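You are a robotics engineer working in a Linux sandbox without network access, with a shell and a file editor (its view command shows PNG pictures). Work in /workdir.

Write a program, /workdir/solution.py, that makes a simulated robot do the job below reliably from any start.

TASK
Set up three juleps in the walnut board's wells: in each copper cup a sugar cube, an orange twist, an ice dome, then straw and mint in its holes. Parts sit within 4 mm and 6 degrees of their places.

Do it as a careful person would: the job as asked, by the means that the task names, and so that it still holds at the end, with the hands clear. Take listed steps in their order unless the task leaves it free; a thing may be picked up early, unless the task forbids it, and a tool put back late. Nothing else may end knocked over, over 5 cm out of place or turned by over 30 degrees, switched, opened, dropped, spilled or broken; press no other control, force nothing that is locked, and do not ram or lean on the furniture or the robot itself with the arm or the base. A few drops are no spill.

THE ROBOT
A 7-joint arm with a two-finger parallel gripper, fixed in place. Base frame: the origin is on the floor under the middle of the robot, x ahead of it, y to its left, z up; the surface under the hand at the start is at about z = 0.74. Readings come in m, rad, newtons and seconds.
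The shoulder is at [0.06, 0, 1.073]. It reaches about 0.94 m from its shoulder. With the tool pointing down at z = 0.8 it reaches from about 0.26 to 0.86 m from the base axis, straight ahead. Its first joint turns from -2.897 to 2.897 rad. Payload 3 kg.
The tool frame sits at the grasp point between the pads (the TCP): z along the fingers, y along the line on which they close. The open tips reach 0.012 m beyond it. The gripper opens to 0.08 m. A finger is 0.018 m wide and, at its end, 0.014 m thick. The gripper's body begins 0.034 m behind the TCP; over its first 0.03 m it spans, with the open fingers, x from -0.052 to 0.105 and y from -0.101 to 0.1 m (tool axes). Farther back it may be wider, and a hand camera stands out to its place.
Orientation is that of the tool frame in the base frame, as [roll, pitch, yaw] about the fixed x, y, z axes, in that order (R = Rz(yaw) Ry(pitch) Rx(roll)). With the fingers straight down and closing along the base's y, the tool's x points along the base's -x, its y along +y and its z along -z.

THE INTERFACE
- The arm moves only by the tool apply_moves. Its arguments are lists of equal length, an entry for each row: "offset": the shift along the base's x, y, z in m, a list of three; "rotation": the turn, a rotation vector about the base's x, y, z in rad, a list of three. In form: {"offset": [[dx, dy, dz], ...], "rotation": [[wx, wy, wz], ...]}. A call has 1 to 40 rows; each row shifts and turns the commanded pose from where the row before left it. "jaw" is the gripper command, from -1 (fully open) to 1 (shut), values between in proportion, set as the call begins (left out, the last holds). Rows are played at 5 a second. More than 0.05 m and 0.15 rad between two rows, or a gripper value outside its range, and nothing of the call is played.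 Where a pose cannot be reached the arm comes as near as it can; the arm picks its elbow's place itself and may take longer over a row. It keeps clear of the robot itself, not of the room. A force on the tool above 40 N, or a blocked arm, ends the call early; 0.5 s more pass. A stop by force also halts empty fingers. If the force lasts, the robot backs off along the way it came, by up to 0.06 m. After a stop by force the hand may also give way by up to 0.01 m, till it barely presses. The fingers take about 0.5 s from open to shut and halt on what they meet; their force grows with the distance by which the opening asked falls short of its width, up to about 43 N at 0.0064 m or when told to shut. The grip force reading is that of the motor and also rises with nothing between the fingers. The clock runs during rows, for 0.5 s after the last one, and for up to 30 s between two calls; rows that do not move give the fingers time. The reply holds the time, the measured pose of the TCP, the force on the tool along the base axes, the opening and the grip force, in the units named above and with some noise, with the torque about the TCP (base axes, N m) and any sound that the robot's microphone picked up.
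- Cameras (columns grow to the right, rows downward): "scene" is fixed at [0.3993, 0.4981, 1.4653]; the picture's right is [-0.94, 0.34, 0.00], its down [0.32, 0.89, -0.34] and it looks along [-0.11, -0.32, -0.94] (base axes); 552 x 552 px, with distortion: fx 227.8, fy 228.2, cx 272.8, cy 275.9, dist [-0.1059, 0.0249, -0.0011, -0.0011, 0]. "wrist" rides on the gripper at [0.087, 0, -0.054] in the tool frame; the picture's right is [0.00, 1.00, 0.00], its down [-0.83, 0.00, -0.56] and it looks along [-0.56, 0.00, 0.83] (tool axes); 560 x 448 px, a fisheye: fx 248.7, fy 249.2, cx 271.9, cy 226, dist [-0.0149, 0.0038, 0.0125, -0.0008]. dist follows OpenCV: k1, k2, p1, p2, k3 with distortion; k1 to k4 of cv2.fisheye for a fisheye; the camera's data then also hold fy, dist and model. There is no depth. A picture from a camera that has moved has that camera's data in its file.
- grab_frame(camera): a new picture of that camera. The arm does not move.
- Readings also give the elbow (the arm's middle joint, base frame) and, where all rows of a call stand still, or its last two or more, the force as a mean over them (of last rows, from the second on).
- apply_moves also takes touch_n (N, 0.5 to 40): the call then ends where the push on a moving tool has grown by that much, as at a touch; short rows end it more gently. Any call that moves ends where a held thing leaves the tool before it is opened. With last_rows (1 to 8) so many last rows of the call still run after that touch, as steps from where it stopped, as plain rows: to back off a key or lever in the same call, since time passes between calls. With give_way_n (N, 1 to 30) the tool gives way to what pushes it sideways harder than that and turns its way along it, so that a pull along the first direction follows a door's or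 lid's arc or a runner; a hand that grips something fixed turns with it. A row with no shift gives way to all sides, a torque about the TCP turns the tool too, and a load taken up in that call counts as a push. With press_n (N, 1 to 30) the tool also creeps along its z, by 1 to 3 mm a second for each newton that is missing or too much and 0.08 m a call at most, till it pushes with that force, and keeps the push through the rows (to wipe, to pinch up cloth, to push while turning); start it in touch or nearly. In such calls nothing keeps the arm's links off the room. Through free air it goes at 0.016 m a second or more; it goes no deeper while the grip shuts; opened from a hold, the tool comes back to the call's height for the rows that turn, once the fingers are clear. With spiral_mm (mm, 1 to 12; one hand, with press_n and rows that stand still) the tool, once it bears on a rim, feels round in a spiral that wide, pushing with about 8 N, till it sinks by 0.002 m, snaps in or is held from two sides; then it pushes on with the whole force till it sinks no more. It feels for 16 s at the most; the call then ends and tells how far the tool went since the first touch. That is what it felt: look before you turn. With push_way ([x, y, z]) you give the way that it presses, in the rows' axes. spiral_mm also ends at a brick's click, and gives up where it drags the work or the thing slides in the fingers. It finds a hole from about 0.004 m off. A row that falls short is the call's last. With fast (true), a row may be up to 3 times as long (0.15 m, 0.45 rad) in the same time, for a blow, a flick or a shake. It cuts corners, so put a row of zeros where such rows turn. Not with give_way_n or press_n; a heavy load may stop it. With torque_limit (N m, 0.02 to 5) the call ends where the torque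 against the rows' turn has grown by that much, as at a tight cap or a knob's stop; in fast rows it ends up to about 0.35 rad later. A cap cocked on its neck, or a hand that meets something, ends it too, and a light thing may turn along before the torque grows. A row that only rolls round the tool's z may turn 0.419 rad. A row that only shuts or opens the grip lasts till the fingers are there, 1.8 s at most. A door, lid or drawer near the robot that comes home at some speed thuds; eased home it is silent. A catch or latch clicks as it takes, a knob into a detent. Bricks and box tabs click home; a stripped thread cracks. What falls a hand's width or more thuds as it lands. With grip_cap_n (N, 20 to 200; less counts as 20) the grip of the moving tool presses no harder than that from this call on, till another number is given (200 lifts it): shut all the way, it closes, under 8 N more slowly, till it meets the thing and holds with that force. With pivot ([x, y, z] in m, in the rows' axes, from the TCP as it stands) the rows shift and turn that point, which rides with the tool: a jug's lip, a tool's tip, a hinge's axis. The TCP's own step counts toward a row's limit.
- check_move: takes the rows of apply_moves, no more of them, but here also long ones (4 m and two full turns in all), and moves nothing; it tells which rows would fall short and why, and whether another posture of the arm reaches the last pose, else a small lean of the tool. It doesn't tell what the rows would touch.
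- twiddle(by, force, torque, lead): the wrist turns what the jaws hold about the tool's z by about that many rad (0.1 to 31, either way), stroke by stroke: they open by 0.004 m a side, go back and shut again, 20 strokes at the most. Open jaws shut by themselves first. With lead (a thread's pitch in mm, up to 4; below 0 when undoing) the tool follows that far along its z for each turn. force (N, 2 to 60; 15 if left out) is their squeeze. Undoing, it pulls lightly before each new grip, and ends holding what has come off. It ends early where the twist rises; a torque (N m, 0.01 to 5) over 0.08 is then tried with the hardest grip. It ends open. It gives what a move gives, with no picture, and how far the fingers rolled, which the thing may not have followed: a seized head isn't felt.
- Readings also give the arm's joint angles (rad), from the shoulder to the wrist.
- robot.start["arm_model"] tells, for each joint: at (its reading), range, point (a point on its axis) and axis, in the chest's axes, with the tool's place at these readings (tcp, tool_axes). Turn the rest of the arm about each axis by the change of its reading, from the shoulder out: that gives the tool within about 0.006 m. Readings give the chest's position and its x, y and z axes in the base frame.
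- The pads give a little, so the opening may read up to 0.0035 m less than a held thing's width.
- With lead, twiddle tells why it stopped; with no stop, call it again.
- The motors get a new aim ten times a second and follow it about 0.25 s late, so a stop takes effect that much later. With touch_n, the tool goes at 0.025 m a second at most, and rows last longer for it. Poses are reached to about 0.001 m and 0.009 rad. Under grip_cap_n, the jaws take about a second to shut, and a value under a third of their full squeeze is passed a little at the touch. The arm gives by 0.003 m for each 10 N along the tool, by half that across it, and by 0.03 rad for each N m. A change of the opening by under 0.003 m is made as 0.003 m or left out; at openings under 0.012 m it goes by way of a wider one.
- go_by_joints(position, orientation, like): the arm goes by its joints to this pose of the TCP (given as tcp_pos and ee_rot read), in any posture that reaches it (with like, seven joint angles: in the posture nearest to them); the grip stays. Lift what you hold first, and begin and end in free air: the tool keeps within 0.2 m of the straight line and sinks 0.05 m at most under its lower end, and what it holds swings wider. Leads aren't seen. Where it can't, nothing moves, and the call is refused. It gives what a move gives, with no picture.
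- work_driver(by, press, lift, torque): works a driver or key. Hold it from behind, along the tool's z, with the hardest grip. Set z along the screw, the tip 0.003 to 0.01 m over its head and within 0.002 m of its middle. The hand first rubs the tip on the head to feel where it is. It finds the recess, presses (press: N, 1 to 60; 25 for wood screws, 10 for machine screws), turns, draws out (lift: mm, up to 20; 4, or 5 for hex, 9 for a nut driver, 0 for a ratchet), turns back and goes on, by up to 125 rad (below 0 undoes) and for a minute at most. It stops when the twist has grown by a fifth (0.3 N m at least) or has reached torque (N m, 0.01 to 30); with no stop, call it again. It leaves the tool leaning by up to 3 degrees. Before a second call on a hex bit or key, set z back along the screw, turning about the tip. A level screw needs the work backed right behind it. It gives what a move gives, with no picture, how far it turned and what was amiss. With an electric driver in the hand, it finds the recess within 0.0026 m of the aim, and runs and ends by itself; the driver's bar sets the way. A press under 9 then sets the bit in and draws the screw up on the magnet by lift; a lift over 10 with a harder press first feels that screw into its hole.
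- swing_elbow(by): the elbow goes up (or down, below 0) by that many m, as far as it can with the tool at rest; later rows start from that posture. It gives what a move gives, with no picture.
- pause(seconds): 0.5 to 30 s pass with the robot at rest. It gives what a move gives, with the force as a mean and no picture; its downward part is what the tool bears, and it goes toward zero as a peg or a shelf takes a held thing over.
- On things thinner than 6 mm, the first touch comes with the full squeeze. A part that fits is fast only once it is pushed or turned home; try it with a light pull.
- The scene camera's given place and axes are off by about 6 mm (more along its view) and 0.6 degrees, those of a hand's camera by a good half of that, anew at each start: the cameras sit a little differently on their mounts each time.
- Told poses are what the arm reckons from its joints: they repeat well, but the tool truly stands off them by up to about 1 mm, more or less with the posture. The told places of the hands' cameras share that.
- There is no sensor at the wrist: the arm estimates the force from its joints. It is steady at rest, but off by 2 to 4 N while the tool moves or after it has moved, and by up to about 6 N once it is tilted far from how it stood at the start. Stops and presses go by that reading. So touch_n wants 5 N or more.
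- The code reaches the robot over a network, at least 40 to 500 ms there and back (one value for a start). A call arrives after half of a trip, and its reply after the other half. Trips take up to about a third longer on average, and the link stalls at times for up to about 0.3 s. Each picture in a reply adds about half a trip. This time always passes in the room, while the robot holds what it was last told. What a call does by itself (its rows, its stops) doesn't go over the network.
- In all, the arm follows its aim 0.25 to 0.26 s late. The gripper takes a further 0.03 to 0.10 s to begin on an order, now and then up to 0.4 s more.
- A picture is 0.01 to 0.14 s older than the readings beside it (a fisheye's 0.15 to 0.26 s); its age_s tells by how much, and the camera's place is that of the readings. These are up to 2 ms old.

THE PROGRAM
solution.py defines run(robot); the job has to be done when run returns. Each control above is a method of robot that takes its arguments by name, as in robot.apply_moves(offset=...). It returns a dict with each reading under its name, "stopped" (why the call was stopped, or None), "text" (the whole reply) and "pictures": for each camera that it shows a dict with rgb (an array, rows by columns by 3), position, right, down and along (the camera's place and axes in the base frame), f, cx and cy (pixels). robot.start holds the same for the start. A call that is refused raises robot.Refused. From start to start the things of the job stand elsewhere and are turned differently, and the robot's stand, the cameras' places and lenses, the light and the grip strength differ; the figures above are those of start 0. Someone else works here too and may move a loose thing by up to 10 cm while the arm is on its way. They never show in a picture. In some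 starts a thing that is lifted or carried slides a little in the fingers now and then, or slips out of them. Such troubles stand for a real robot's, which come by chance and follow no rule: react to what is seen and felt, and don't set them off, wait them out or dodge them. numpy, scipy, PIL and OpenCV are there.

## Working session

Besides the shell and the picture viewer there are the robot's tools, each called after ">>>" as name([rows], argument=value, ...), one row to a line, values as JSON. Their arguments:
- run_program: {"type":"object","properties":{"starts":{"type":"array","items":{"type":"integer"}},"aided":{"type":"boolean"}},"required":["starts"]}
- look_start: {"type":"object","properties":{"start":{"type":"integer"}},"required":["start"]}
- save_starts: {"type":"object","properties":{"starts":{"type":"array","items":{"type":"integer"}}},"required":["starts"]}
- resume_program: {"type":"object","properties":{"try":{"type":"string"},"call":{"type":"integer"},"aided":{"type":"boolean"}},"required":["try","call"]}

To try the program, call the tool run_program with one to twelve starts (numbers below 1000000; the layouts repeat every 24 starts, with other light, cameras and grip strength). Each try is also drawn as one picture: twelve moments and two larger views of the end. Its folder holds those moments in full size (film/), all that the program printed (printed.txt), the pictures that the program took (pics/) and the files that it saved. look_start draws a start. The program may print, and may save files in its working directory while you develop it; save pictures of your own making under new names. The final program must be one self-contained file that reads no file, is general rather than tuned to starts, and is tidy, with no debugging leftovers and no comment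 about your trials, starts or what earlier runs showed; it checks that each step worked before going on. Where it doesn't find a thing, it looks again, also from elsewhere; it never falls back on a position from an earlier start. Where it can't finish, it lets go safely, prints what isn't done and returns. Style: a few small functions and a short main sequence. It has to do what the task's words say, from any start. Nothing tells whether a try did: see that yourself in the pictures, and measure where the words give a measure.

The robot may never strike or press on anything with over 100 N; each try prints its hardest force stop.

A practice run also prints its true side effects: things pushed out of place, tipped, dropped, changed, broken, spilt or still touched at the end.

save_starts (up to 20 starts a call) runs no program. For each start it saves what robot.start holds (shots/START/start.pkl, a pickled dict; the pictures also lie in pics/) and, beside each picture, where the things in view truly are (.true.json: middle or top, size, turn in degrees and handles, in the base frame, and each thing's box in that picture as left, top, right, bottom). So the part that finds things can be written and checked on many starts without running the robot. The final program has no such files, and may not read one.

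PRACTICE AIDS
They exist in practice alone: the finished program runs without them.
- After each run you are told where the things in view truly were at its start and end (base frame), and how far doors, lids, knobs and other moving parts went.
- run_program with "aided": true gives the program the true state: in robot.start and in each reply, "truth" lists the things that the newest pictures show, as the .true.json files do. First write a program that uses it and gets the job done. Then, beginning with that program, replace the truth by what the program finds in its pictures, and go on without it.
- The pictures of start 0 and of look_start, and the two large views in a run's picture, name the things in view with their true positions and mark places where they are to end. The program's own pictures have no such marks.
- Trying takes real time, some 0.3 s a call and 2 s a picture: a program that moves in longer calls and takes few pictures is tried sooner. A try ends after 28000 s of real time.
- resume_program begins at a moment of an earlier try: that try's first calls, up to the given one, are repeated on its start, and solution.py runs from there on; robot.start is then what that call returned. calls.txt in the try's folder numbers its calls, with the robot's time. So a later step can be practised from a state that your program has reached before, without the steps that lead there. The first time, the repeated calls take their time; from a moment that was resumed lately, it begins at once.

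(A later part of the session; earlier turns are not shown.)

```bash
cd /workdir && wc -l src/*.py && cat mk.sh && cat src/k_job.py
```

```text
   181 src/a_geom.py
   159 src/b_arm.py
   148 src/c_pic.py
   101 src/d_cal.py
   218 src/e_find.py
    79 src/f_peek.py
   202 src/f_stick.py
   151 src/g_room.py
   145 src/h_plan.py
   112 src/h_push.py
   194 src/i_hand.py
   126 src/j_count.py
   523 src/k_job.py
  2339 total
#!/bin/bash
# usage: mk.sh extra.py  -> solution.py = src/* + extra
cat src/*.py "$@" > solution.py


# ------------------------------------------------------------------ taking a part

def look_closely(counter, part, yaw):
    """Measures a loose part from near by; raises Trouble if it isn't where it was."""
    hand, kind = counter.hand, part.kind
    hand.open(max(kind.opening, 0.05))
    pictures = hand.look_round(part.middle + 0.04 * UP * (kind in (CUP, DOME, STRAW)), yaw, 0.2 if kind is MINT else 0.16)
    if kind in (STRAW, MINT) and part.way[2] > 0.9:
        seen = sure([fit_planted(kind, pictures, part.pose(HOLE_DEPTH * UP) - HOLE_DEPTH * UP)], 0.6)
    else:
        seen = find(kind, pictures, part.middle, 0.02)
    seen = [other for other in seen if np.linalg.norm(other.middle - part.middle) < 0.006 and other.way @ part.way > 0.99]
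    if not seen:
        counter.look_about([kind], part.middle)
        raise Trouble(f"a {kind.name} isn't where it was")
    spin = turn_vector(seen[0].pose.R.T @ part.pose.R)[2]
    part.pose = seen[0].pose.spun(spin - wrap(spin, 2 * np.pi / max(kind.turns, 2)) * (kind.turns != ROUND))


def approach(hand, part, grasp):
    hand.open(part.kind.opening)
    hand.travel((part.pose @ grasp).backed(0.04))
    hand.raise_elbow()


def take(counter, part, grasp):
    """Goes the last way to a part and grips it. Fingers that land on the dish's rim try again, less wide open."""
    hand, kind, goal = counter.hand, part.kind, part.pose @ grasp
    try:
        arrived = hand.feel(goal)
        if not arrived and kind in (CUBE, TWIST) and np.linalg.norm(hand.pose.p - goal.p) < 0.006:
            hand.go(hand.aim.backed(0.0005))
            hand.open(kind.width + 0.004)
            arrived = hand.feel(goal)
        if not arrived:
            if np.linalg.norm(hand.pose.p - goal.p) > {MINT: 0.007, TWIST: 0.0045}.get(kind, 0.003):
                raise Trouble(f"the fingers met something beside the {kind.name}")
            hand.go(hand.aim.backed(0.0005))
        hand.grip(part, grasp)
    except Trouble:
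        counter.planner.shunned.append(goal)
        hand.open(kind.opening)
        hand.move(goal.backed(0.04), stride=0.015)
        raise
    counter.refresh()


def lift(hand):
    rise = 0.03 if hand.load.kind in (CUP, DOME) else 0.05
    hand.go(hand.aim.shifted(0.008 * UP), hand.aim.shifted(rise * UP), stride=0.015)
    hand.snap()


def fetch(counter, part, grasp):
    """Looks at a loose part and takes it, if it still lies there when the hand arrives."""
    hand = counter.hand
    for _ in range(2):
        look_closely(counter, part, hand.joints.split(part.pose @ grasp)[1])
        approach(hand, part, grasp)
        if still_shows(hand.snap(), part):
            break
    take(counter, part, grasp)
    lift(hand)


def showings(hand, pose):
    """Tool poses, turned like this one, that show the foot of the load against bare marble; the nearest first."""
    low, shape = pose.R @ hand.held(0.015 * UP), hand.shape()
    sight = low - pose.R @ LENS
    for spot in sorted(hand.relief.open_spots()[:14], key=lambda spot: apart(spot, pose.p)):
        nears = (Pose(spot + sight * height / sight[2] - low, pose.R) for height in (0.05, 0.08, 0.12))
        yield from islice((near for near in nears
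                           if hand.headroom(near, shape) <= 0 and hand.joints.solve(near) is not None), 1)


def measure_load(hand, pose):
    """Finds out how a cup, straw or stalk hangs from the fingers while the tool is turned like this pose."""
    kind = hand.load.kind
    for near in islice(chain([pose] * (kind is MINT), showings(hand, pose)), 4):
        hand.travel(near)
        picture = hand.snap()
        guess = picture.tool @ hand.held
        seen = fit_held_cup(picture, guess) if kind is CUP else fit_held(picture, kind, guess)
        if seen.quality > 0.65:
            hand.held = picture.tool.inverse() @ seen.pose
            return
    raise Trouble(f"a {kind.name} doesn't hang as it should")


def set_down(counter, pose):
    """Lowers the load to a pose on the counter and leaves it there."""
    hand = counter.hand
    goal = clear_of_counter(pose @ hand.held.inverse(), hand.load.kind)
    hand.travel(goal.shifted(0.04 * UP))
    hand.feel(goal)
    hand.release()
    counter.refresh()


def put_back(counter):
    """Takes the load back to where it came from."""
    hand, part = counter.hand, counter.hand.load
    if part.kind in (STRAW, MINT) and part.way[2] > 0.9:
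        depth = HOLE_DEPTH if part.foot[2] > COUNTER + 0.03 else BLOCK_DEPTH
        upright = turn(swing(part.way, UP)) @ part.pose.R
        thread_in(hand, Pose(part.pose(depth / 2 * UP) - depth / 2 * UP, upright), depth)
        hand.release()
    else:
        set_down(counter, part.pose)


def laying_place(counter, stalk, grasp):
    """A pose on the bare counter in which a stalk that is held so can be left, and then be taken from beyond its leaves."""
    planner, best = counter.planner.among(counter.things(stalk)), (np.inf, None)
    for spot, yaw in product(planner.relief.open_spots()[:16], ALL_ROUND[::2]):
        if best[0] > 0.5:
            laid = Part(MINT, spot + 0.003 * UP - 0.07 * heading(yaw), yaw, unit(heading(yaw) + 0.12 * UP)).pose
            rolled = min((laid.spun(angle) for angle in ALL_ROUND), key=lambda pose: (pose @ grasp).R[2, 2])
            cost = 3 * planner.relief.fine(laid(skin(MINT, 0.004)) + 0.005 * UP)
            for pose in (laid @ grasp_on(MINT, 0.75, 0.0), clear_of_counter(rolled @ grasp, MINT)):
                cost += planner.best([(pose, 0.0)], MINT.opening)[0] if cost < best[0] else 0.0
            best = min(best, (cost, rolled), key=lambda option: option[0])
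    if best[0] == np.inf:
        raise Missing("there is no room to lay a mint stalk out")
    return best[1]


def lay_out(counter, stalk, grasp):
    """Lays a stalk that is in the way, or hard to get at, on the bare counter."""
    hand, place = counter.hand, laying_place(counter, stalk, grasp)
    fetch(counter, stalk, grasp)
    set_down(counter, place)
    counter.note(MINT, hand.look_round(stalk.middle, hand.joints.split(hand.aim)[1], 0.22), stalk.middle, 0.06)
    counter.refresh()


def make_room(counter, kind, seat, host, cost):
    """Lays out a stalk if that makes it easier to bring a part of this kind; tells whether it did."""
    parts = [part for part in counter.loose if part.kind is kind]
    stalks = [stalk for stalk in counter.loose if stalk.kind is MINT
              and (kind is MINT or any(counter.plan(part, seat, host, stalk)[0] < cost - 1.5 for part in parts
                                       if apart(part.middle, stalk.middle) < 0.2))]
    options = [(*counter.choose(crown_grasps(stalk), stalk), stalk) for stalk in stalks]
    risk, grasp, stalk = min(options, key=lambda option: option[0], default=(np.inf, None, None))
    if risk < cost - 1:
        lay_out(counter, stalk, grasp)
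    return risk < cost - 1


def uncover(counter):
    """Takes away the stalks that lie across the dish, and looks for what they have hidden."""
    for stalk in [part for part in counter.loose if part.kind is MINT and part.way[2] < 0.9]:
        stem = stalk.pose(np.outer(np.linspace(0, STICK, 60), UP))
        under = stem[counter.hand.relief.dish_rim[counter.hand.relief.cells(stem)] > 0]
        grasp = counter.choose(crown_grasps(stalk), stalk)[1] if len(under) else None
        if grasp:
            lay_out(counter, stalk, grasp)
            counter.look_about((CUBE, TWIST), under.mean(0))


# ------------------------------------------------------------------ putting a part in its place

def over(hand, seat, height):
    """The tool's pose that holds its load this high over where it is let go."""
    return release_pose(hand.load.kind, seat, hand.held.inverse()).shifted(height * UP)


def feel_in(hand, seat, depth):
    """Lowers the load into an opening this deep; tells whether it went in, and else lifts it off the rim again."""
    hand.settle(seat)
    hand.feel(hand.aim.shifted(UP * (over(hand, seat, 0.0).p[2] - hand.aim.p[2])))
    hand.snap()
    if hand.pose.p[2] - over(hand, seat, 0.0).p[2] < 0.005:
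        return True
    sunk = seat.p[2] + depth - (hand.pose @ hand.held).p[2]
    slid = np.clip(sunk - 0.001, -0.003, 0.03 if hand.load.kind is STRAW else 0.003)
    hand.held = hand.held.shifted(slid * hand.held.R[:, 2])
    hand.go(hand.aim.shifted(UP * (0.01 + max(sunk - slid, 0.0))))
    return False


def edge_in(hand, seat):
    """Lowers a cup aslant until its low edge dips into the well, leads that edge to the wall and lets the rest follow."""
    def lower(height):
        return hand.feel(hand.aim.shifted(UP * (seat.p[2] + height - (hand.pose @ hand.held).p[2])))

    away = -unit(at_height(hand.aim.R[:, 0], 0.0))
    options = [(lead, Pose(seat.p, turn(0.12 * np.cross(UP, lead)) @ seat.R)) for lead in (away, -away)]
    lead, aslant = min(options, key=lambda option: hand.joints.solve(over(hand, option[1], 0.0)) is None)
    hand.go(over(hand, aslant.shifted(-0.002 * lead), WELL_DEPTH + 0.007))
    hand.settle(aslant.shifted(-0.002 * lead))
    if lower(WELL_DEPTH + 0.001):
        hand.go(hand.aim.shifted(0.003 * lead), stride=0.0015)
        hand.settle(aslant.shifted(0.0013 * lead))
        if lower(0.0045):
            hand.feel(over(hand, seat, 0.003), over(hand, seat, 0.0))
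    hand.snap()
    return (hand.pose @ hand.held).p[2] - seat.p[2] < 0.0035


def set_cup(hand, seat):
    """Centres a cup over its well by sight and lowers it in, trying a little to either side if it catches."""
    for aside in (0.0, 0.0008, -0.0008):
        measure_load(hand, over(hand, seat, 0.0))
        hand.travel(over(hand, seat, WELL_DEPTH + 0.018))
        hand.go(over(hand, seat, WELL_DEPTH + 0.008))
        if edge_in(hand, fit_well(hand.snap(), seat).shifted(aside * hand.aim.R[:, 1])):
            return
        hand.go(hand.aim.shifted(0.025 * UP))
    raise Trouble("a cup catches on the edge of its well")


def set_dome(hand, seat):
    depth = CUP_HEIGHT - DOME.seat[2]
    hand.travel(over(hand, seat, depth + 0.01))
    for aside in 0.002 * np.vstack([np.zeros(3), circle(4)]):
        hand.snap()
        hand.go(over(hand, seat.shifted(aside), depth - 0.002))
        if feel_in(hand, seat.shifted(aside), depth):
            return
    raise Trouble("an ice dome catches on its cup's rim")


def drop_in(hand, seat):
    """Holds a cube or twist just over its cup; a cube so level that it won't tumble as it lands."""
    hand.travel(over(hand, seat, 0.02))
    hand.snap()
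    hand.go(over(hand, seat, 0.009))
    if hand.load.kind is CUBE:
        hand.level(over(hand, seat, 0.0).R)
    hand.feel(hand.aim.shifted(over(hand, seat, 0.0).p - hand.pose.p))
    hand.snap()
    if hand.load.kind is TWIST and hand.width < hand.span - 0.0003:
        raise Trouble("a twist has rolled between the fingers")


def thread_in(hand, seat, depth=HOLE_DEPTH):
    """Feeds a straw or stalk into its hole, having measured how it hangs from the fingers."""
    for aside in 0.0012 * np.vstack([np.zeros((2, 3)), circle(6)]):
        measure_load(hand, over(hand, seat, 0.09))
        height = seat.p[2] + depth + 0.006 - (over(hand, seat, 0.0) @ hand.held).p[2]
        hand.travel(over(hand, seat, height + 0.012))
        hand.go(over(hand, seat.shifted(aside), height))
        hand.snap()
        if feel_in(hand, seat.shifted(aside), depth):
            return
    raise Trouble(f"a {hand.load.kind.name} doesn't find its hole")


def within_hole(stalk, seat):
    """Makes a stalk as it was seen agree with the play in its hole; gives the hole's floor as it must lie then."""
    rim = seat.inverse()(stalk.pose(HOLE_DEPTH * UP)) * [1, 1, 0]
    foot = rim + np.clip(seat.inverse()(stalk.foot) - rim, -2 * HOLE_PLAY, 2 * HOLE_PLAY) * [1, 1, 0]
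    stalk.pose = hung(MINT, stalk.pose, seat(foot), seat(rim + HOLE_DEPTH * UP)).pose
    return Pose(seat(np.clip(0.0, np.maximum(foot, rim) - HOLE_PLAY, np.minimum(foot, rim) + HOLE_PLAY)), seat.R)


def grasps_from_above(stalk, hole):
    """Tool poses that take a planted stalk by its leaves with the fingers clear of the straw, each with a cost."""
    axes = turn(swing(UP, stalk.way)) @ hole.R
    return [(Pose(stalk.pose(CROWN * UP) - aside * axes[:, 0], axes @ turn(lean) @ facing(side + yaw)).backed(0.004),
             abs(yaw) + 100 * aside + 4 * np.linalg.norm(lean))
            for side, yaw, aside, lean in product((0.0, np.pi), (0.0, 0.25, -0.25, 0.5, -0.5), (0.0, 0.003, 0.006),
                                                  np.vstack([np.zeros(3), 0.15 * circle(4), 0.3 * circle(4)]))]


def stand_up(counter, stalk, well):
    """Leans a planted stalk lightly on a wall of its hole, since it won't stay upright: on the side that brings it
    nearer to its place. The dome slides in its cup, so the stalk's foot first nudges it the other way."""
    hand, seat, place = counter.hand, counter.seat(MINT, well), counter.place(MINT, well)
    off = (counter.placed[well][CUP].foot - counter.place(CUP, well).p) @ place.R
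    wall = place.R[:, 0] * (1 if off[0] < -0.0003 else -1)
    middle = at_height(place([off[0], off[1] / 2, 0.0]) - 0.001 * wall, seat.p[2])

    def leaning(out):
        rim = middle + out * wall + HOLE_DEPTH * UP
        return hung(MINT, stalk.pose, rim - HOLE_DEPTH * UP - HOLE_PLAY * wall, rim).pose.shifted(0.003 * UP)

    grasp = counter.choose(grasps_from_above(stalk, seat), stalk)[1]
    if not grasp:
        raise Missing("there is no room to stand a mint stalk up")
    approach(hand, stalk, grasp)
    take(counter, stalk, grasp)
    crown = hand.pose(hand.pose.inverse()(stalk.pose(CROWN * UP)) * [1, 0, 1])
    hand.held = hand.pose.inverse() @ hung(MINT, stalk.pose, stalk.foot, crown).pose
    hand.go(hand.aim.shifted(0.003 * UP), leaning(0.0) @ hand.held.inverse(), stride=0.004)
    hand.go(leaning(HOLE_PLAY - 0.001) @ hand.held.inverse(), stride=0.002)
    hand.settle(leaning(HOLE_PLAY - 0.001))
    hand.go(hand.aim.shifted(0.0013 * wall), stride=0.0007)
    hand.go(hand.aim.shifted(UP * (seat.p[2] - 0.0002 - (hand.pose @ hand.held).p[2])))
    hand.snap()
    hand.release()


def deliver(counter, part, seat):
    hand, kind = counter.hand, part.kind
    {CUP: set_cup, CUBE: drop_in, TWIST: drop_in, DOME: set_dome}.get(kind, thread_in)(hand, seat)
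    hand.release()
    part.pose = seat


def bring(counter, kind, well):
    """Takes the handiest loose part of a kind to its seat at a well."""
    seat, host = counter.seat(kind, well), counter.host(kind, well)
    if kind in (CUBE, TWIST):
        uncover(counter)
    if not any(part.kind is kind for part in counter.loose):
        counter.search([kind], counter.sweep(-0.03))
    plans = [(*counter.plan(part, seat, host), part) for part in counter.loose if part.kind is kind]
    if not plans:
        raise Missing(f"no {kind.name} can be found")
    cost, grasp, spin, part = min(plans, key=lambda option: option[0])
    if cost > 3.5 and make_room(counter, kind, seat, host, cost):
        return
    if cost == np.inf:
        raise Missing(f"a {kind.name} is out of reach")
    fetch(counter, part, grasp)
    deliver(counter, part, seat.spun(spin))
    counter.loose.remove(part)
    counter.placed[well][kind] = part
    counter.refresh()


def reseat(counter, part, seat):
    """Lifts a cup, dome or straw that sits badly, and puts it in again."""
    cost, grasp, spin = counter.plan(part, seat)
    if cost == np.inf:
        raise Missing(f"a {part.kind.name} sits badly and is out of reach")
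    approach(counter.hand, part, grasp)
    take(counter, part, grasp)
    lift(counter.hand)
    deliver(counter, part, seat.spun(spin))


# ------------------------------------------------------------------ nudging what lies in a cup

def peering_pose(hand, floor, yaw):
    """A pose that has the camera look down into a cup, past the stalk in hand."""
    shape, stem, options = hand.shape(), hand.held(np.outer(np.linspace(0, STICK, 20), UP)) - LENS, []
    for aside, tilt, roll in product((0, 0.8, -0.8, 1.6, -1.6), (0.1, -0.1), (0, 0.3, -0.3, 0.55, -0.55)):
        R = turn(roll * heading(yaw + aside)) @ facing(yaw + aside, tilt)
        pose = Pose(floor(0.15 * UP) - R @ LENS, R)
        pose = pose.shifted(UP * max(hand.headroom(pose, shape), 0.0))
        if unit(stem @ R.T)[:, 2].min() > -np.cos(0.22):
            options.append((pose(LENS)[2] + 0.01 * (abs(aside) + abs(roll)), pose))
    postures = ((hand.joints.solve(pose), cost, pose) for cost, pose in options)
    options = [(cost + 0.03 * hand.joints.unease(q), pose) for q, cost, pose in postures if q is not None]
    if not options:
        raise Missing("a cup can't be looked into with a stalk in hand")
    return min(options, key=lambda option: option[0])[1]


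def take_poker(counter, floor):
    """Takes a mint stalk; gives the tool's pose at which to work with it in a cup, or None if room had to be made."""
    plans = [(*counter.planner.among(counter.things(stalk)).poker(stalk, floor.shifted(POKE_HEIGHT * UP)), stalk)
             for stalk in counter.loose if stalk.kind is MINT and stalk.way[2] < 0.9]
    cost, grasp, axes, stalk = min(plans, key=lambda option: option[0], default=(np.inf, None, None, None))
    if cost > 4.2 and make_room(counter, MINT, None, None, cost):
        return None
    if cost == np.inf:
        raise Missing("there is no stalk at hand to nudge with")
    fetch(counter, stalk, grasp)
    return Pose(floor(0.225 * UP), axes)


def flat(floor, poses):
    """The places and yaws of poses on a cup's floor."""
    poses = [floor.inverse() @ pose for pose in poses]
    return np.array([complex(*pose.p[:2]) for pose in poses]), np.array([bearing(pose.R[:, 0]) for pose in poses])


def poke(hand, axes, floor, start, end):
    """Lowers the stalk's tip to a cup's floor, pushes from start to end and takes it out again.
    Tells where the push began and ended; it has no end if the tip landed on something."""
    def tip_at(spot, height):
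        return Pose(floor([spot.real, spot.imag, POKE_HEIGHT + height]) - axes @ hand.held.p, axes)

    def tip():
        return flat(floor, [hand.pose @ hand.held])[0][0]

    hand.travel(tip_at(start / 2, CUP_HEIGHT + 0.012))
    hand.go(tip_at(start, 0.04), tip_at(start, 0.018))
    hand.settle(tip_at(start, 0.0) @ hand.held)
    began, ended = tip(), None
    if not hand.feel(hand.aim.shifted(UP * (tip_at(start, 0.0).p - hand.pose.p)[2])):
        sunk = (hand.pose @ hand.held).p[2] - floor.p[2]
        if sunk < 0.007:
            hand.held = hand.held.shifted(-sunk * hand.held.R[:, 2])
            hand.go(hand.aim.shifted(POKE_HEIGHT * UP))
    if (hand.pose @ hand.held).p[2] - floor.p[2] < 0.007:
        began = tip()
        hand.go(hand.aim.shifted(tip_at(end, 0.0).p - tip_at(began, 0.0).p), stride=0.0015)
        ended = tip()
    back = hand.aim.shifted(0.002 * unit(tip_at(start, 0.0).p - tip_at(end, 0.0).p))
    hand.go(back, back.shifted(0.02 * UP), tip_at(end / 2, CUP_HEIGHT + 0.012))
    return began, ended


def nudge(counter, well):
    """Pushes the cube and twist in a cup to their places with the tip of a mint stalk."""
    hand, floor = counter.hand, counter.floor(well)
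    kinds = [kind for kind in (CUBE, TWIST) if kind in counter.placed[well]]
    nudger = Nudger(kinds, flat(floor, [counter.place(kind, well) for kind in kinds]), hand.dice)
    pose, last = take_poker(counter, floor), None
    if not pose:
        return
    peering = peering_pose(hand, floor, hand.joints.split(pose)[1])
    for allowed in np.linspace(0.5, 0.9, 24):
        hand.travel(peering)
        parts = counter.contents(well, [hand.snap()])
        if len(parts) < len(kinds) or max(error(part, counter.place(part.kind, well)) for part in parts) < allowed:
            break
        state = flat(floor, [part.pose for part in parts])
        if last:
            nudger.learn(*last, state)
        stroke = nudger.plan(state)
        measure_load(hand, pose)
        last = state, *poke(hand, turn(swing(pose.R @ hand.held.R[:, 2], UP)) @ pose.R, floor, *stroke)
    put_back(counter)


# ------------------------------------------------------------------ checking and setting right

def inspect(counter, kind, well):
    """The part as it stands at its seat, or None."""
    hand, seat = counter.hand, counter.seat(kind, well)
    hand.open(max(hand.width, 0.06))
    if kind in (STRAW, MINT):
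        yaws = counter.board.yaw + np.array([0.25, 0.75, 1.25, 1.75]) * np.pi
        yaws = sorted(yaws, key=lambda yaw: wrap(yaw - hand.joints.azimuth(seat.p) - 0.8))
        stick = fit_planted(kind, [hand.look(seat.p + 0.195 * UP - 0.1 * heading(yaw), yaw, 0.3) for yaw in yaws], seat.p)
        return stick if stick.quality > 0.6 else None
    pictures = hand.look_round(seat(kind.outline[-1][0] * UP), hand.joints.split(hand.aim)[1], 0.14)
    return next(iter(find(kind, pictures, seat.p, 0.025, floor=seat.p[2])), None)


def error(part, seat):
    """How far a part is from its seat, as a share of the 4 mm and 6 degrees that are allowed."""
    turned = 0.0 if part.kind.turns == ROUND else wrap(part.yaw - bearing(seat.R[:, 0]), 2 * np.pi / part.kind.turns)
    return max(abs(part.foot[2] - seat.p[2]) / 0.004, apart(part.middle, seat.p) / 0.004, apart(part.foot, seat.p) / 0.004,
               np.hypot(turned, np.arccos(min(part.way[2], 1.0))) / np.radians(6))


def check_contents(counter, kind, well, leniency):
    """Looks into a cup; tells whether what lies there is in its place, and else nudges it."""
    counter.hand.open(0.06)
    parts = counter.contents(well, counter.hand.look_round(counter.floor(well)(0.01 * UP), counter.board.yaw + np.pi / 2, 0.14, 0.06))
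    if not any(part.kind is kind for part in parts):
        raise Missing(f"a {kind.name} doesn't show in its cup")
    if max(error(part, counter.place(part.kind, well)) for part in parts) < 0.72 + leniency:
        return True
    nudge(counter, well)
    return False


def check(counter, kind, well, leniency):
    """Looks at a part that has been put in; tells whether it is in its place, and else tries to set it right."""
    part, seat, place = counter.placed[well][kind], counter.seat(kind, well), counter.place(kind, well)
    seen = inspect(counter, kind, well)
    if not seen:
        del counter.placed[well][kind]
        counter.look_about([kind], seat.p)
        raise Trouble(f"a {kind.name} didn't arrive in its place")
    part.pose = seen.face(counter.board.yaw).pose if kind.turns != ROUND else seen.pose
    seat = within_hole(part, seat) if kind is MINT else seat
    counter.refresh()
    if max(error(part, seat), error(part, place)) < (0.86 if kind in (STRAW, MINT) else 0.7) + leniency:
        return True
    if kind is MINT:
        stand_up(counter, part, well)
    else:
        reseat(counter, part, seat)
    return False


def recover(counter, kind, well):
    """Frees the hand after a trouble, and finds out where its load has got to."""
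    hand, part = counter.hand, counter.hand.load
    if part and hand.holds(part.kind):
        with suppress(Trouble):
            return put_back(counter)
    if hand.load:
        spot, hand.load = hand.pose.p, None
        hand.open(parting(part.kind))
        hand.move(hand.aim.backed(0.04))
        if part in counter.loose and apart(spot, counter.seat(kind, well).p) < 0.03:
            counter.loose.remove(part)
            counter.placed[well][kind] = part
        elif part in counter.loose:
            counter.loose.remove(part)
            counter.look_about([kind], spot)


def fit(counter, kind, well):
    """Brings a part of a kind to its place at a well; tells whether it is there."""
    troubled = False
    for leniency in np.linspace(0.0, 0.13, 14):
        try:
            if troubled:
                troubled = False
                recover(counter, kind, well)
            if kind not in counter.placed[well]:
                bring(counter, kind, well)
            elif (check_contents if kind in (CUBE, TWIST) else check)(counter, kind, well, leniency):
                return True
        except Trouble as trouble:
            print(trouble)
            troubled = True
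            if isinstance(trouble, Missing):
                break
    return False


def run(robot):
    hand = Hand(robot)
    counter = survey(hand)
    for kind, well in product(KINDS[1:], (2, 1, 0)):
        if not (counter.host(kind, well) and fit(counter, kind, well)):
            print(f"not done: the {kind.name} of julep {well + 1}")
    hand.travel(Pose(at_height(counter.board.foot, 1.1), facing(counter.far)))
    hand.snap()
```

```bash
cd /workdir && cat src/j_count.py src/i_hand.py
```

```text
# ------------------------------------------------------------------ knowing the counter

class Counter:
    """The board, the parts that lie loose, and those that have been put in their places."""

    def __init__(self, hand, middle, far):
        self.hand, self.middle, self.far = hand, middle, far
        self.board, self.loose, self.placed = None, [], [{}, {}, {}]
        self.planner = None

    def things(self, *but):
        placed = [part for well in self.placed for part in well.values()]
        return [part for part in [self.board, *self.loose, *placed] if part not in but]

    def refresh(self):
        self.hand.relief.stand(self.things(self.hand.load))

    def host(self, kind, well):
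        """What carries a part of this kind, or None while that is missing."""
        return self.board if kind is CUP else self.placed[well].get(DOME if kind in (STRAW, MINT) else CUP)

    def place(self, kind, well):
        """Where a part belongs on the board."""
        stack = {CUP, kind, DOME} if kind in (STRAW, MINT) else {CUP, kind}
        return self.board.pose @ Pose(np.sum([part.seat for part in stack], 0) + [(well - 1) * WELL_PITCH, 0, 0], np.eye(3))

    def seat(self, kind, well):
        """Where a part has to go, the way that what carries it has come to stand."""
        host, place = self.host(kind, well), self.place(kind, well)
        if host.kind is DOME:
            return Pose(host.pose(kind.seat), turn(host.yaw * UP))
        if kind is TWIST:  # its tail puts its middle to the right of its coil's
            place = place.shifted(place.R @ [-0.0012, -0.0005, 0.0])
        return place if kind is CUP else place.shifted(0.6 * at_height(host.foot - self.place(CUP, well).p, 0.0))

    def floor(self, well):
        """The middle of a cup's floor, with the board's axes."""
        return Pose(at_height(self.placed[well][CUP].foot, self.place(CUBE, well).p[2]), self.board.pose.R)

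    def contents(self, well, pictures):
        """The cube and twist that have been put into a cup, as far as the pictures show them there."""
        parts = [fit_in_cup(kind, pictures, self.floor(well)) for kind in (CUBE, TWIST) if kind in self.placed[well]]
        return [part for part in parts if part.quality > 0.5]

    def plan(self, part, seat, host=None, *gone):
        """The cost of taking a part to a seat, the grasp, and the turn of the seat that goes with it."""
        open_host = host if part.kind in (CUBE, TWIST, DOME) else None
        return self.planner.grasp(part, seat, self.things(part, *gone), self.things(part, open_host, *gone))

    def choose(self, options, part):
        """The cost of the best of the tool's poses at a part, and the grasp that it makes."""
        cost, pose = self.planner.among(self.things(part)).best(options, part.kind.opening)
        return cost, pose and part.pose.inverse() @ pose

    def note(self, kind, pictures, middle, reach):
        """Replaces what was known of a kind's loose parts round a place by what the pictures show."""
        placed = [well[kind] for well in self.placed if kind in well]
        kept = [part for part in self.loose if part.kind is kind and apart(part.middle, middle) >= reach]
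        seen = [part.face(self.far - np.pi / 2) if kind in (CUBE, TWIST, DOME) else part
                for part in find(kind, pictures, middle, reach)
                if all(np.linalg.norm(part.middle - other.middle) > 0.015 for other in placed + kept)]
        self.loose = [part for part in self.loose if part.kind is not kind] + (kept + seen)[:3 - len(placed)]

    def look_about(self, kinds, spot):
        """Looks for the loose parts of these kinds round a place."""
        self.hand.open(0.06)
        pictures = self.hand.look_round(at_height(spot, COUNTER), self.hand.joints.split(self.hand.aim)[1], 0.28)
        for kind in kinds:
            self.note(kind, pictures, spot, 0.17)
        self.refresh()

    def sweep(self, shift=0.0):
        """Pictures of the whole working area, taken in rows."""
        far, left = heading(self.far), heading(self.far + np.pi / 2)
        rows = ((-0.21, np.linspace(0.32, -0.38, 11), 0.0), (-0.03, np.linspace(-0.38, 0.32, 11), 0.0),
                (0.1, np.linspace(0.26, -0.3, 9), np.pi))
        return [self.hand.look(self.middle + (depth + shift + 0.02 * (-1) ** k) * far + side * left + 1.07 * UP,
                               self.far + yaw, -0.25)
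                for depth, sides, yaw in rows for k, side in enumerate(sides)]

    def search(self, kinds, pictures):
        for kind in kinds:
            self.note(kind, pictures, self.middle - 0.1 * heading(self.far) - 0.03 * heading(self.far + np.pi / 2), 0.45)


def overview(hand, shift):
    """Frames from high over the counter, all round the front of the robot."""
    frames = []
    for azimuth, radius, yaw in ((-0.1, 0.42, 0), (0.15, 0.55, 0.7), (0.4, 0.45, 0), (0.6, 0.58, -0.7),
                                 (0.85, 0.45, 0), (1.05, 0.58, 0.7), (1.35, 0.45, 0)):
        lens = at_height(hand.joints.shoulder, 1.14) + (radius + shift) * heading(azimuth)
        hand.travel(hand.viewpoint(lens, azimuth + yaw, -0.15))
        frames.append(hand.frame())
    return frames


def survey(hand):
    """Measures the camera's mount, then finds the parts and all that stands round them."""
    for shift in (0.0, 0.06, -0.05):
        frames = overview(hand, shift)
        hand.white = white_of([frame[0] for frame in frames])
        pictures = [Picture(*frame, hand.mount, hand.white) for frame in frames]
        hand.mount = calibrate(pictures)
        domes = np.array([dome.foot for dome in find(DOME, pictures, np.array([0.45, 0.3, 0.0]), 0.55)[:3]])
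        if len(domes) >= 2:
            break
    else:
        raise Trouble("the ice domes are nowhere to be seen")
    middle = at_height(domes.mean(0), 0.0)
    row = np.linalg.svd((domes - domes.mean(0))[:, :2])[2][0]
    counter = Counter(hand, middle, bearing(middle) + wrap(bearing(row) + np.pi / 2 - bearing(middle), np.pi))
    for shift in (0.0, -0.05):
        pictures = counter.sweep(shift)
        boards = find(BOARD, pictures, middle - 0.12 * heading(counter.far), 0.4)
        if boards:
            break
    else:
        raise Trouble("the board is nowhere to be seen")
    counter.board = boards[0].face(counter.far - np.pi / 2)
    counter.search(KINDS[1:], pictures)
    hand.relief = Relief(surfaces(pictures), plain_marble(pictures, middle), counter.things(), middle,
                         heading(counter.far))
    counter.planner = Planner(hand.joints, hand.relief)
    return counter


# ------------------------------------------------------------------ moving, looking and gripping

class Trouble(Exception):
    """Something that keeps a step from going as planned."""


class Missing(Trouble):
    """A trouble that another go at the step wouldn't mend."""


class Hand(Arm):
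    """The arm with its camera and its load. It keeps clear of what its relief holds."""

    def __init__(self, robot):
        super().__init__(robot)
        self.mount, self.white, self.relief = np.zeros(6), None, None
        self.load = self.held = self.span = None
        self.sights, self.dice = [], np.random.default_rng(0)

    def shape(self):
        """Points on the hand and its load, in the tool frame."""
        load = [self.held(skin(self.load.kind, 0.004))] if self.load else []
        return np.vstack([hand_skin(self.width)] + load)

    def headroom(self, pose, shape):
        return self.relief.headroom(pose(shape)) if self.relief else 0.0

    def holds(self, kind):
        """A straw is held too lightly for the grip force to tell; the camera checks on that."""
        return abs(self.width - self.span) < 0.004 and (self.squeeze > 3 or kind is STRAW)

    def check_load(self):
        if self.load and not self.holds(self.load.kind):
            raise Trouble(f"a {self.load.kind.name} slipped from the fingers")

    def go(self, *poses, **options):
        arrived = self.move(*poses, **options)
        self.check_load()
        if not arrived:
            raise Trouble("the arm was stopped on its way")

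    def within_reach(self, pose):
        """The pose, drawn towards the middle of the arm's range as far as it has to be."""
        way = heading(self.joints.azimuth(pose.p)) * np.sign(0.55 - apart(pose.p, self.joints.shoulder))
        nearer = (pose.shifted(pull * way) for pull in np.arange(0, 0.3, 0.015))
        return next((near for near in nearer if self.joints.solve(near) is not None), pose)

    def pass_over(self, goal):
        """Goes to a pose, over whatever stands in the way; tells whether the joints could follow."""
        shape, path = self.shape(), [self.aim] + self.steps(self.aim, goal, 0.015)
        rises, way = [self.headroom(pose, shape) for pose in path], []
        if max(rises) > 0.001:
            level = max(pose.p[2] + max(rise, 0.0) for pose, rise in zip(path, rises))
            way = [self.within_reach(Pose(at_height(end.p, level), end.R)) for end in (self.aim, self.aim, goal, goal)]
        arrived = self.move(*way, goal, goal, goal, goal)
        self.check_load()
        if self.stopped:
            raise Trouble("the arm met something on its way")
        return arrived

    def aloft(self, pose):
        """A pose like this one, high over the counter and at an easy reach."""
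        return self.within_reach(Pose(at_height(self.joints.shoulder, 1.09) + 0.47 * heading(self.joints.azimuth(pose.p)),
                                      pose.R))

    def unwind(self, goal):
        """Rises, straightening a wrist that has flipped over, and takes a fresh posture high over the goal."""
        self.pass_over(self.aloft(self.aim))
        for _ in range(8):
            if self.pose.p[2] > 0.99:
                return self.by_joints(self.aloft(goal))
            self.move(Pose(self.pose.p + 0.05 * UP, self.joints.forward(np.r_[self.q[:5], max(self.q[5], -0.2), self.q[6]])[1]))

    def travel(self, goal):
        """Goes to a pose, and unwinds the arm where it has wound itself up on the way."""
        if not self.pass_over(goal) or self.joints.wound_up(self.q):
            self.unwind(goal)
            if not self.pass_over(goal):
                raise Trouble("the arm couldn't get to a place")

    def frame(self):
        self.rest()
        self.check_load()
        data = self.robot.grab_frame(camera="wrist")["pictures"]["wrist"]
        self.sights.append((self.pose.R, told_axes(data)))
        return data, self.pose, self.width

    def snap(self):
        """A picture, with the tool's pose as the camera's data tell it, which is finer than the arm's reading."""
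        data, pose, width = self.frame()
        tool = Pose(pose.p, told_axes(data).T @ tool_from_camera(self.sights)[0])
        return Picture(data, tool, width, self.mount, self.white)

    def level(self, axes):
        """Rocks the wrist until it comes to rest along these axes, more exactly than it can be told to."""
        goal = Pose(self.aim.p, tool_from_camera(self.sights)[1] @ axes)
        for slack in np.linspace(0.0008, 0.002, 50):
            if (np.linalg.norm(self.pose.R[:, 2] - goal.R[:, 2]) < slack + 0.0004
                    and np.linalg.norm(self.snap().tool.R[:, 2] - axes[:, 2]) < slack):
                return
            self.go(Pose(goal.p, turn(self.dice.uniform(-0.04, 0.04, 3)) @ goal.R), goal)

    def settle(self, goal, slack=0.0004):
        """Nudges the load until its foot stands over the goal's, making up for the play in the joints."""
        for allowed in np.linspace(slack, 2 * slack, 16):
            miss = goal.p - (self.pose @ self.held).p
            if np.hypot(*miss[:2]) < allowed:
                return
            self.go(self.aim.shifted(np.clip(0.8 * miss, -0.002, 0.002) * [1, 1, 0]))

    def viewpoint(self, lens, yaw, tilt):
        """The pose that takes the camera to a place, or as near as the arm and the things on the counter let it."""
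        azimuth, shape = self.joints.azimuth(lens), self.shape()
        yaw = azimuth + np.clip(0.8 + wrap(yaw - azimuth - 0.8), -1.85, 3.45)
        way = heading(azimuth) * np.sign(0.55 - apart(lens, self.joints.shoulder))
        for pull, lean in product(np.arange(0, 0.3, 0.02), (0.0, 0.15, 0.3)):
            R = turn(lean * np.cross(UP, way)) @ facing(yaw, tilt)
            pose = Pose(lens + pull * way - R @ LENS, R)
            pose = pose.shifted(UP * max(self.headroom(pose, shape), 0.0))
            if self.joints.solve(pose) is not None:
                return pose
        return self.aim

    def look(self, lens, yaw, tilt=0.0):
        self.travel(self.viewpoint(lens, yaw, tilt))
        return self.snap()

    def look_round(self, spot, yaw, height=0.16, spread=0.3):
        """Three pictures of a spot from above, facing along yaw unless another way gets nearer."""
        best = (np.inf, [])
        for aside in (0.0, 0.5 * np.pi, -0.5 * np.pi, np.pi):
            lenses = spot + height * (UP + spread * np.array([[-1.1, 1, 0], [-1.1, -1, 0], [0.4, 0, 0]])
                                      @ turn((yaw + aside) * UP).T)
            poses = [self.viewpoint(lens, yaw + aside, -0.15) for lens in lenses]
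            miss = sum(2 * apart(pose(LENS), lens) + 0.5 * (pose(LENS) - lens)[2] for pose, lens in zip(poses, lenses))
            best = min(best, (miss + 0.01 * abs(aside), poses), key=lambda option: option[0])
            if best[0] < 0.03:
                break
        pictures = []
        for pose in best[1]:
            self.travel(pose)
            pictures.append(self.snap())
        return pictures

    def firmness(self):
        """The grip force, as the mean of a few readings."""
        readings = []
        for _ in range(4):
            self.play(self.aim)
            readings.append(self.squeeze)
        return np.mean(readings)

    def pinch_lightly(self, kind):
        """The jaws stop only roughly where asked, and would crush a straw if asked for less than its width.
        So they close to about that width until they happen to bite, and the bite lasts through a small lift."""
        here = self.aim
        for spare in np.r_[np.linspace(0.0004, 0.0001, 30), np.linspace(0.0001, 0.0, 15)]:
            self.open(kind.pinch + spare, rows=5)
            if self.squeeze > 0.9 and self.firmness() > 1.3:
                self.go(here.shifted(0.004 * UP))
                if self.firmness() > 1.1:
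                    self.go(here)
                    return True
                self.go(here)
            elif self.width < kind.width - 0.0008:
                return False
            self.open(self.dice.uniform(0.013, kind.opening))
        return False

    def grip(self, part, grasp):
        """Closes on a part and works out how it sits between the pads."""
        self.span = girth(part, self.pose)
        if part.kind is STRAW:
            caught = self.pinch_lightly(STRAW)
        else:
            self.open(part.kind.pinch + self.span - part.kind.width)
            self.play(self.aim)
            caught = self.holds(part.kind)
        if not caught:
            raise Trouble(f"the fingers missed a {part.kind.name}")
        off = self.snap().tool.inverse() @ part.pose @ grasp
        self.load, self.span = part, self.width
        self.held = Pose(off.p * [1, 0, 1], turn(turn_vector(off.R) * [0, 1, 0])) @ grasp.inverse()

    def release(self):
        """Lets go, and draws the fingers back. A stalk is first loosened, so that it can't fall sideways."""
        part, self.load = self.load, None
        part.pose = self.pose @ self.held
        if part.kind is MINT:
            self.open(self.width + 0.003, rows=4)
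        self.open(parting(part.kind))
        self.go(self.aim, self.aim.backed(0.04), stride=0.015)
```

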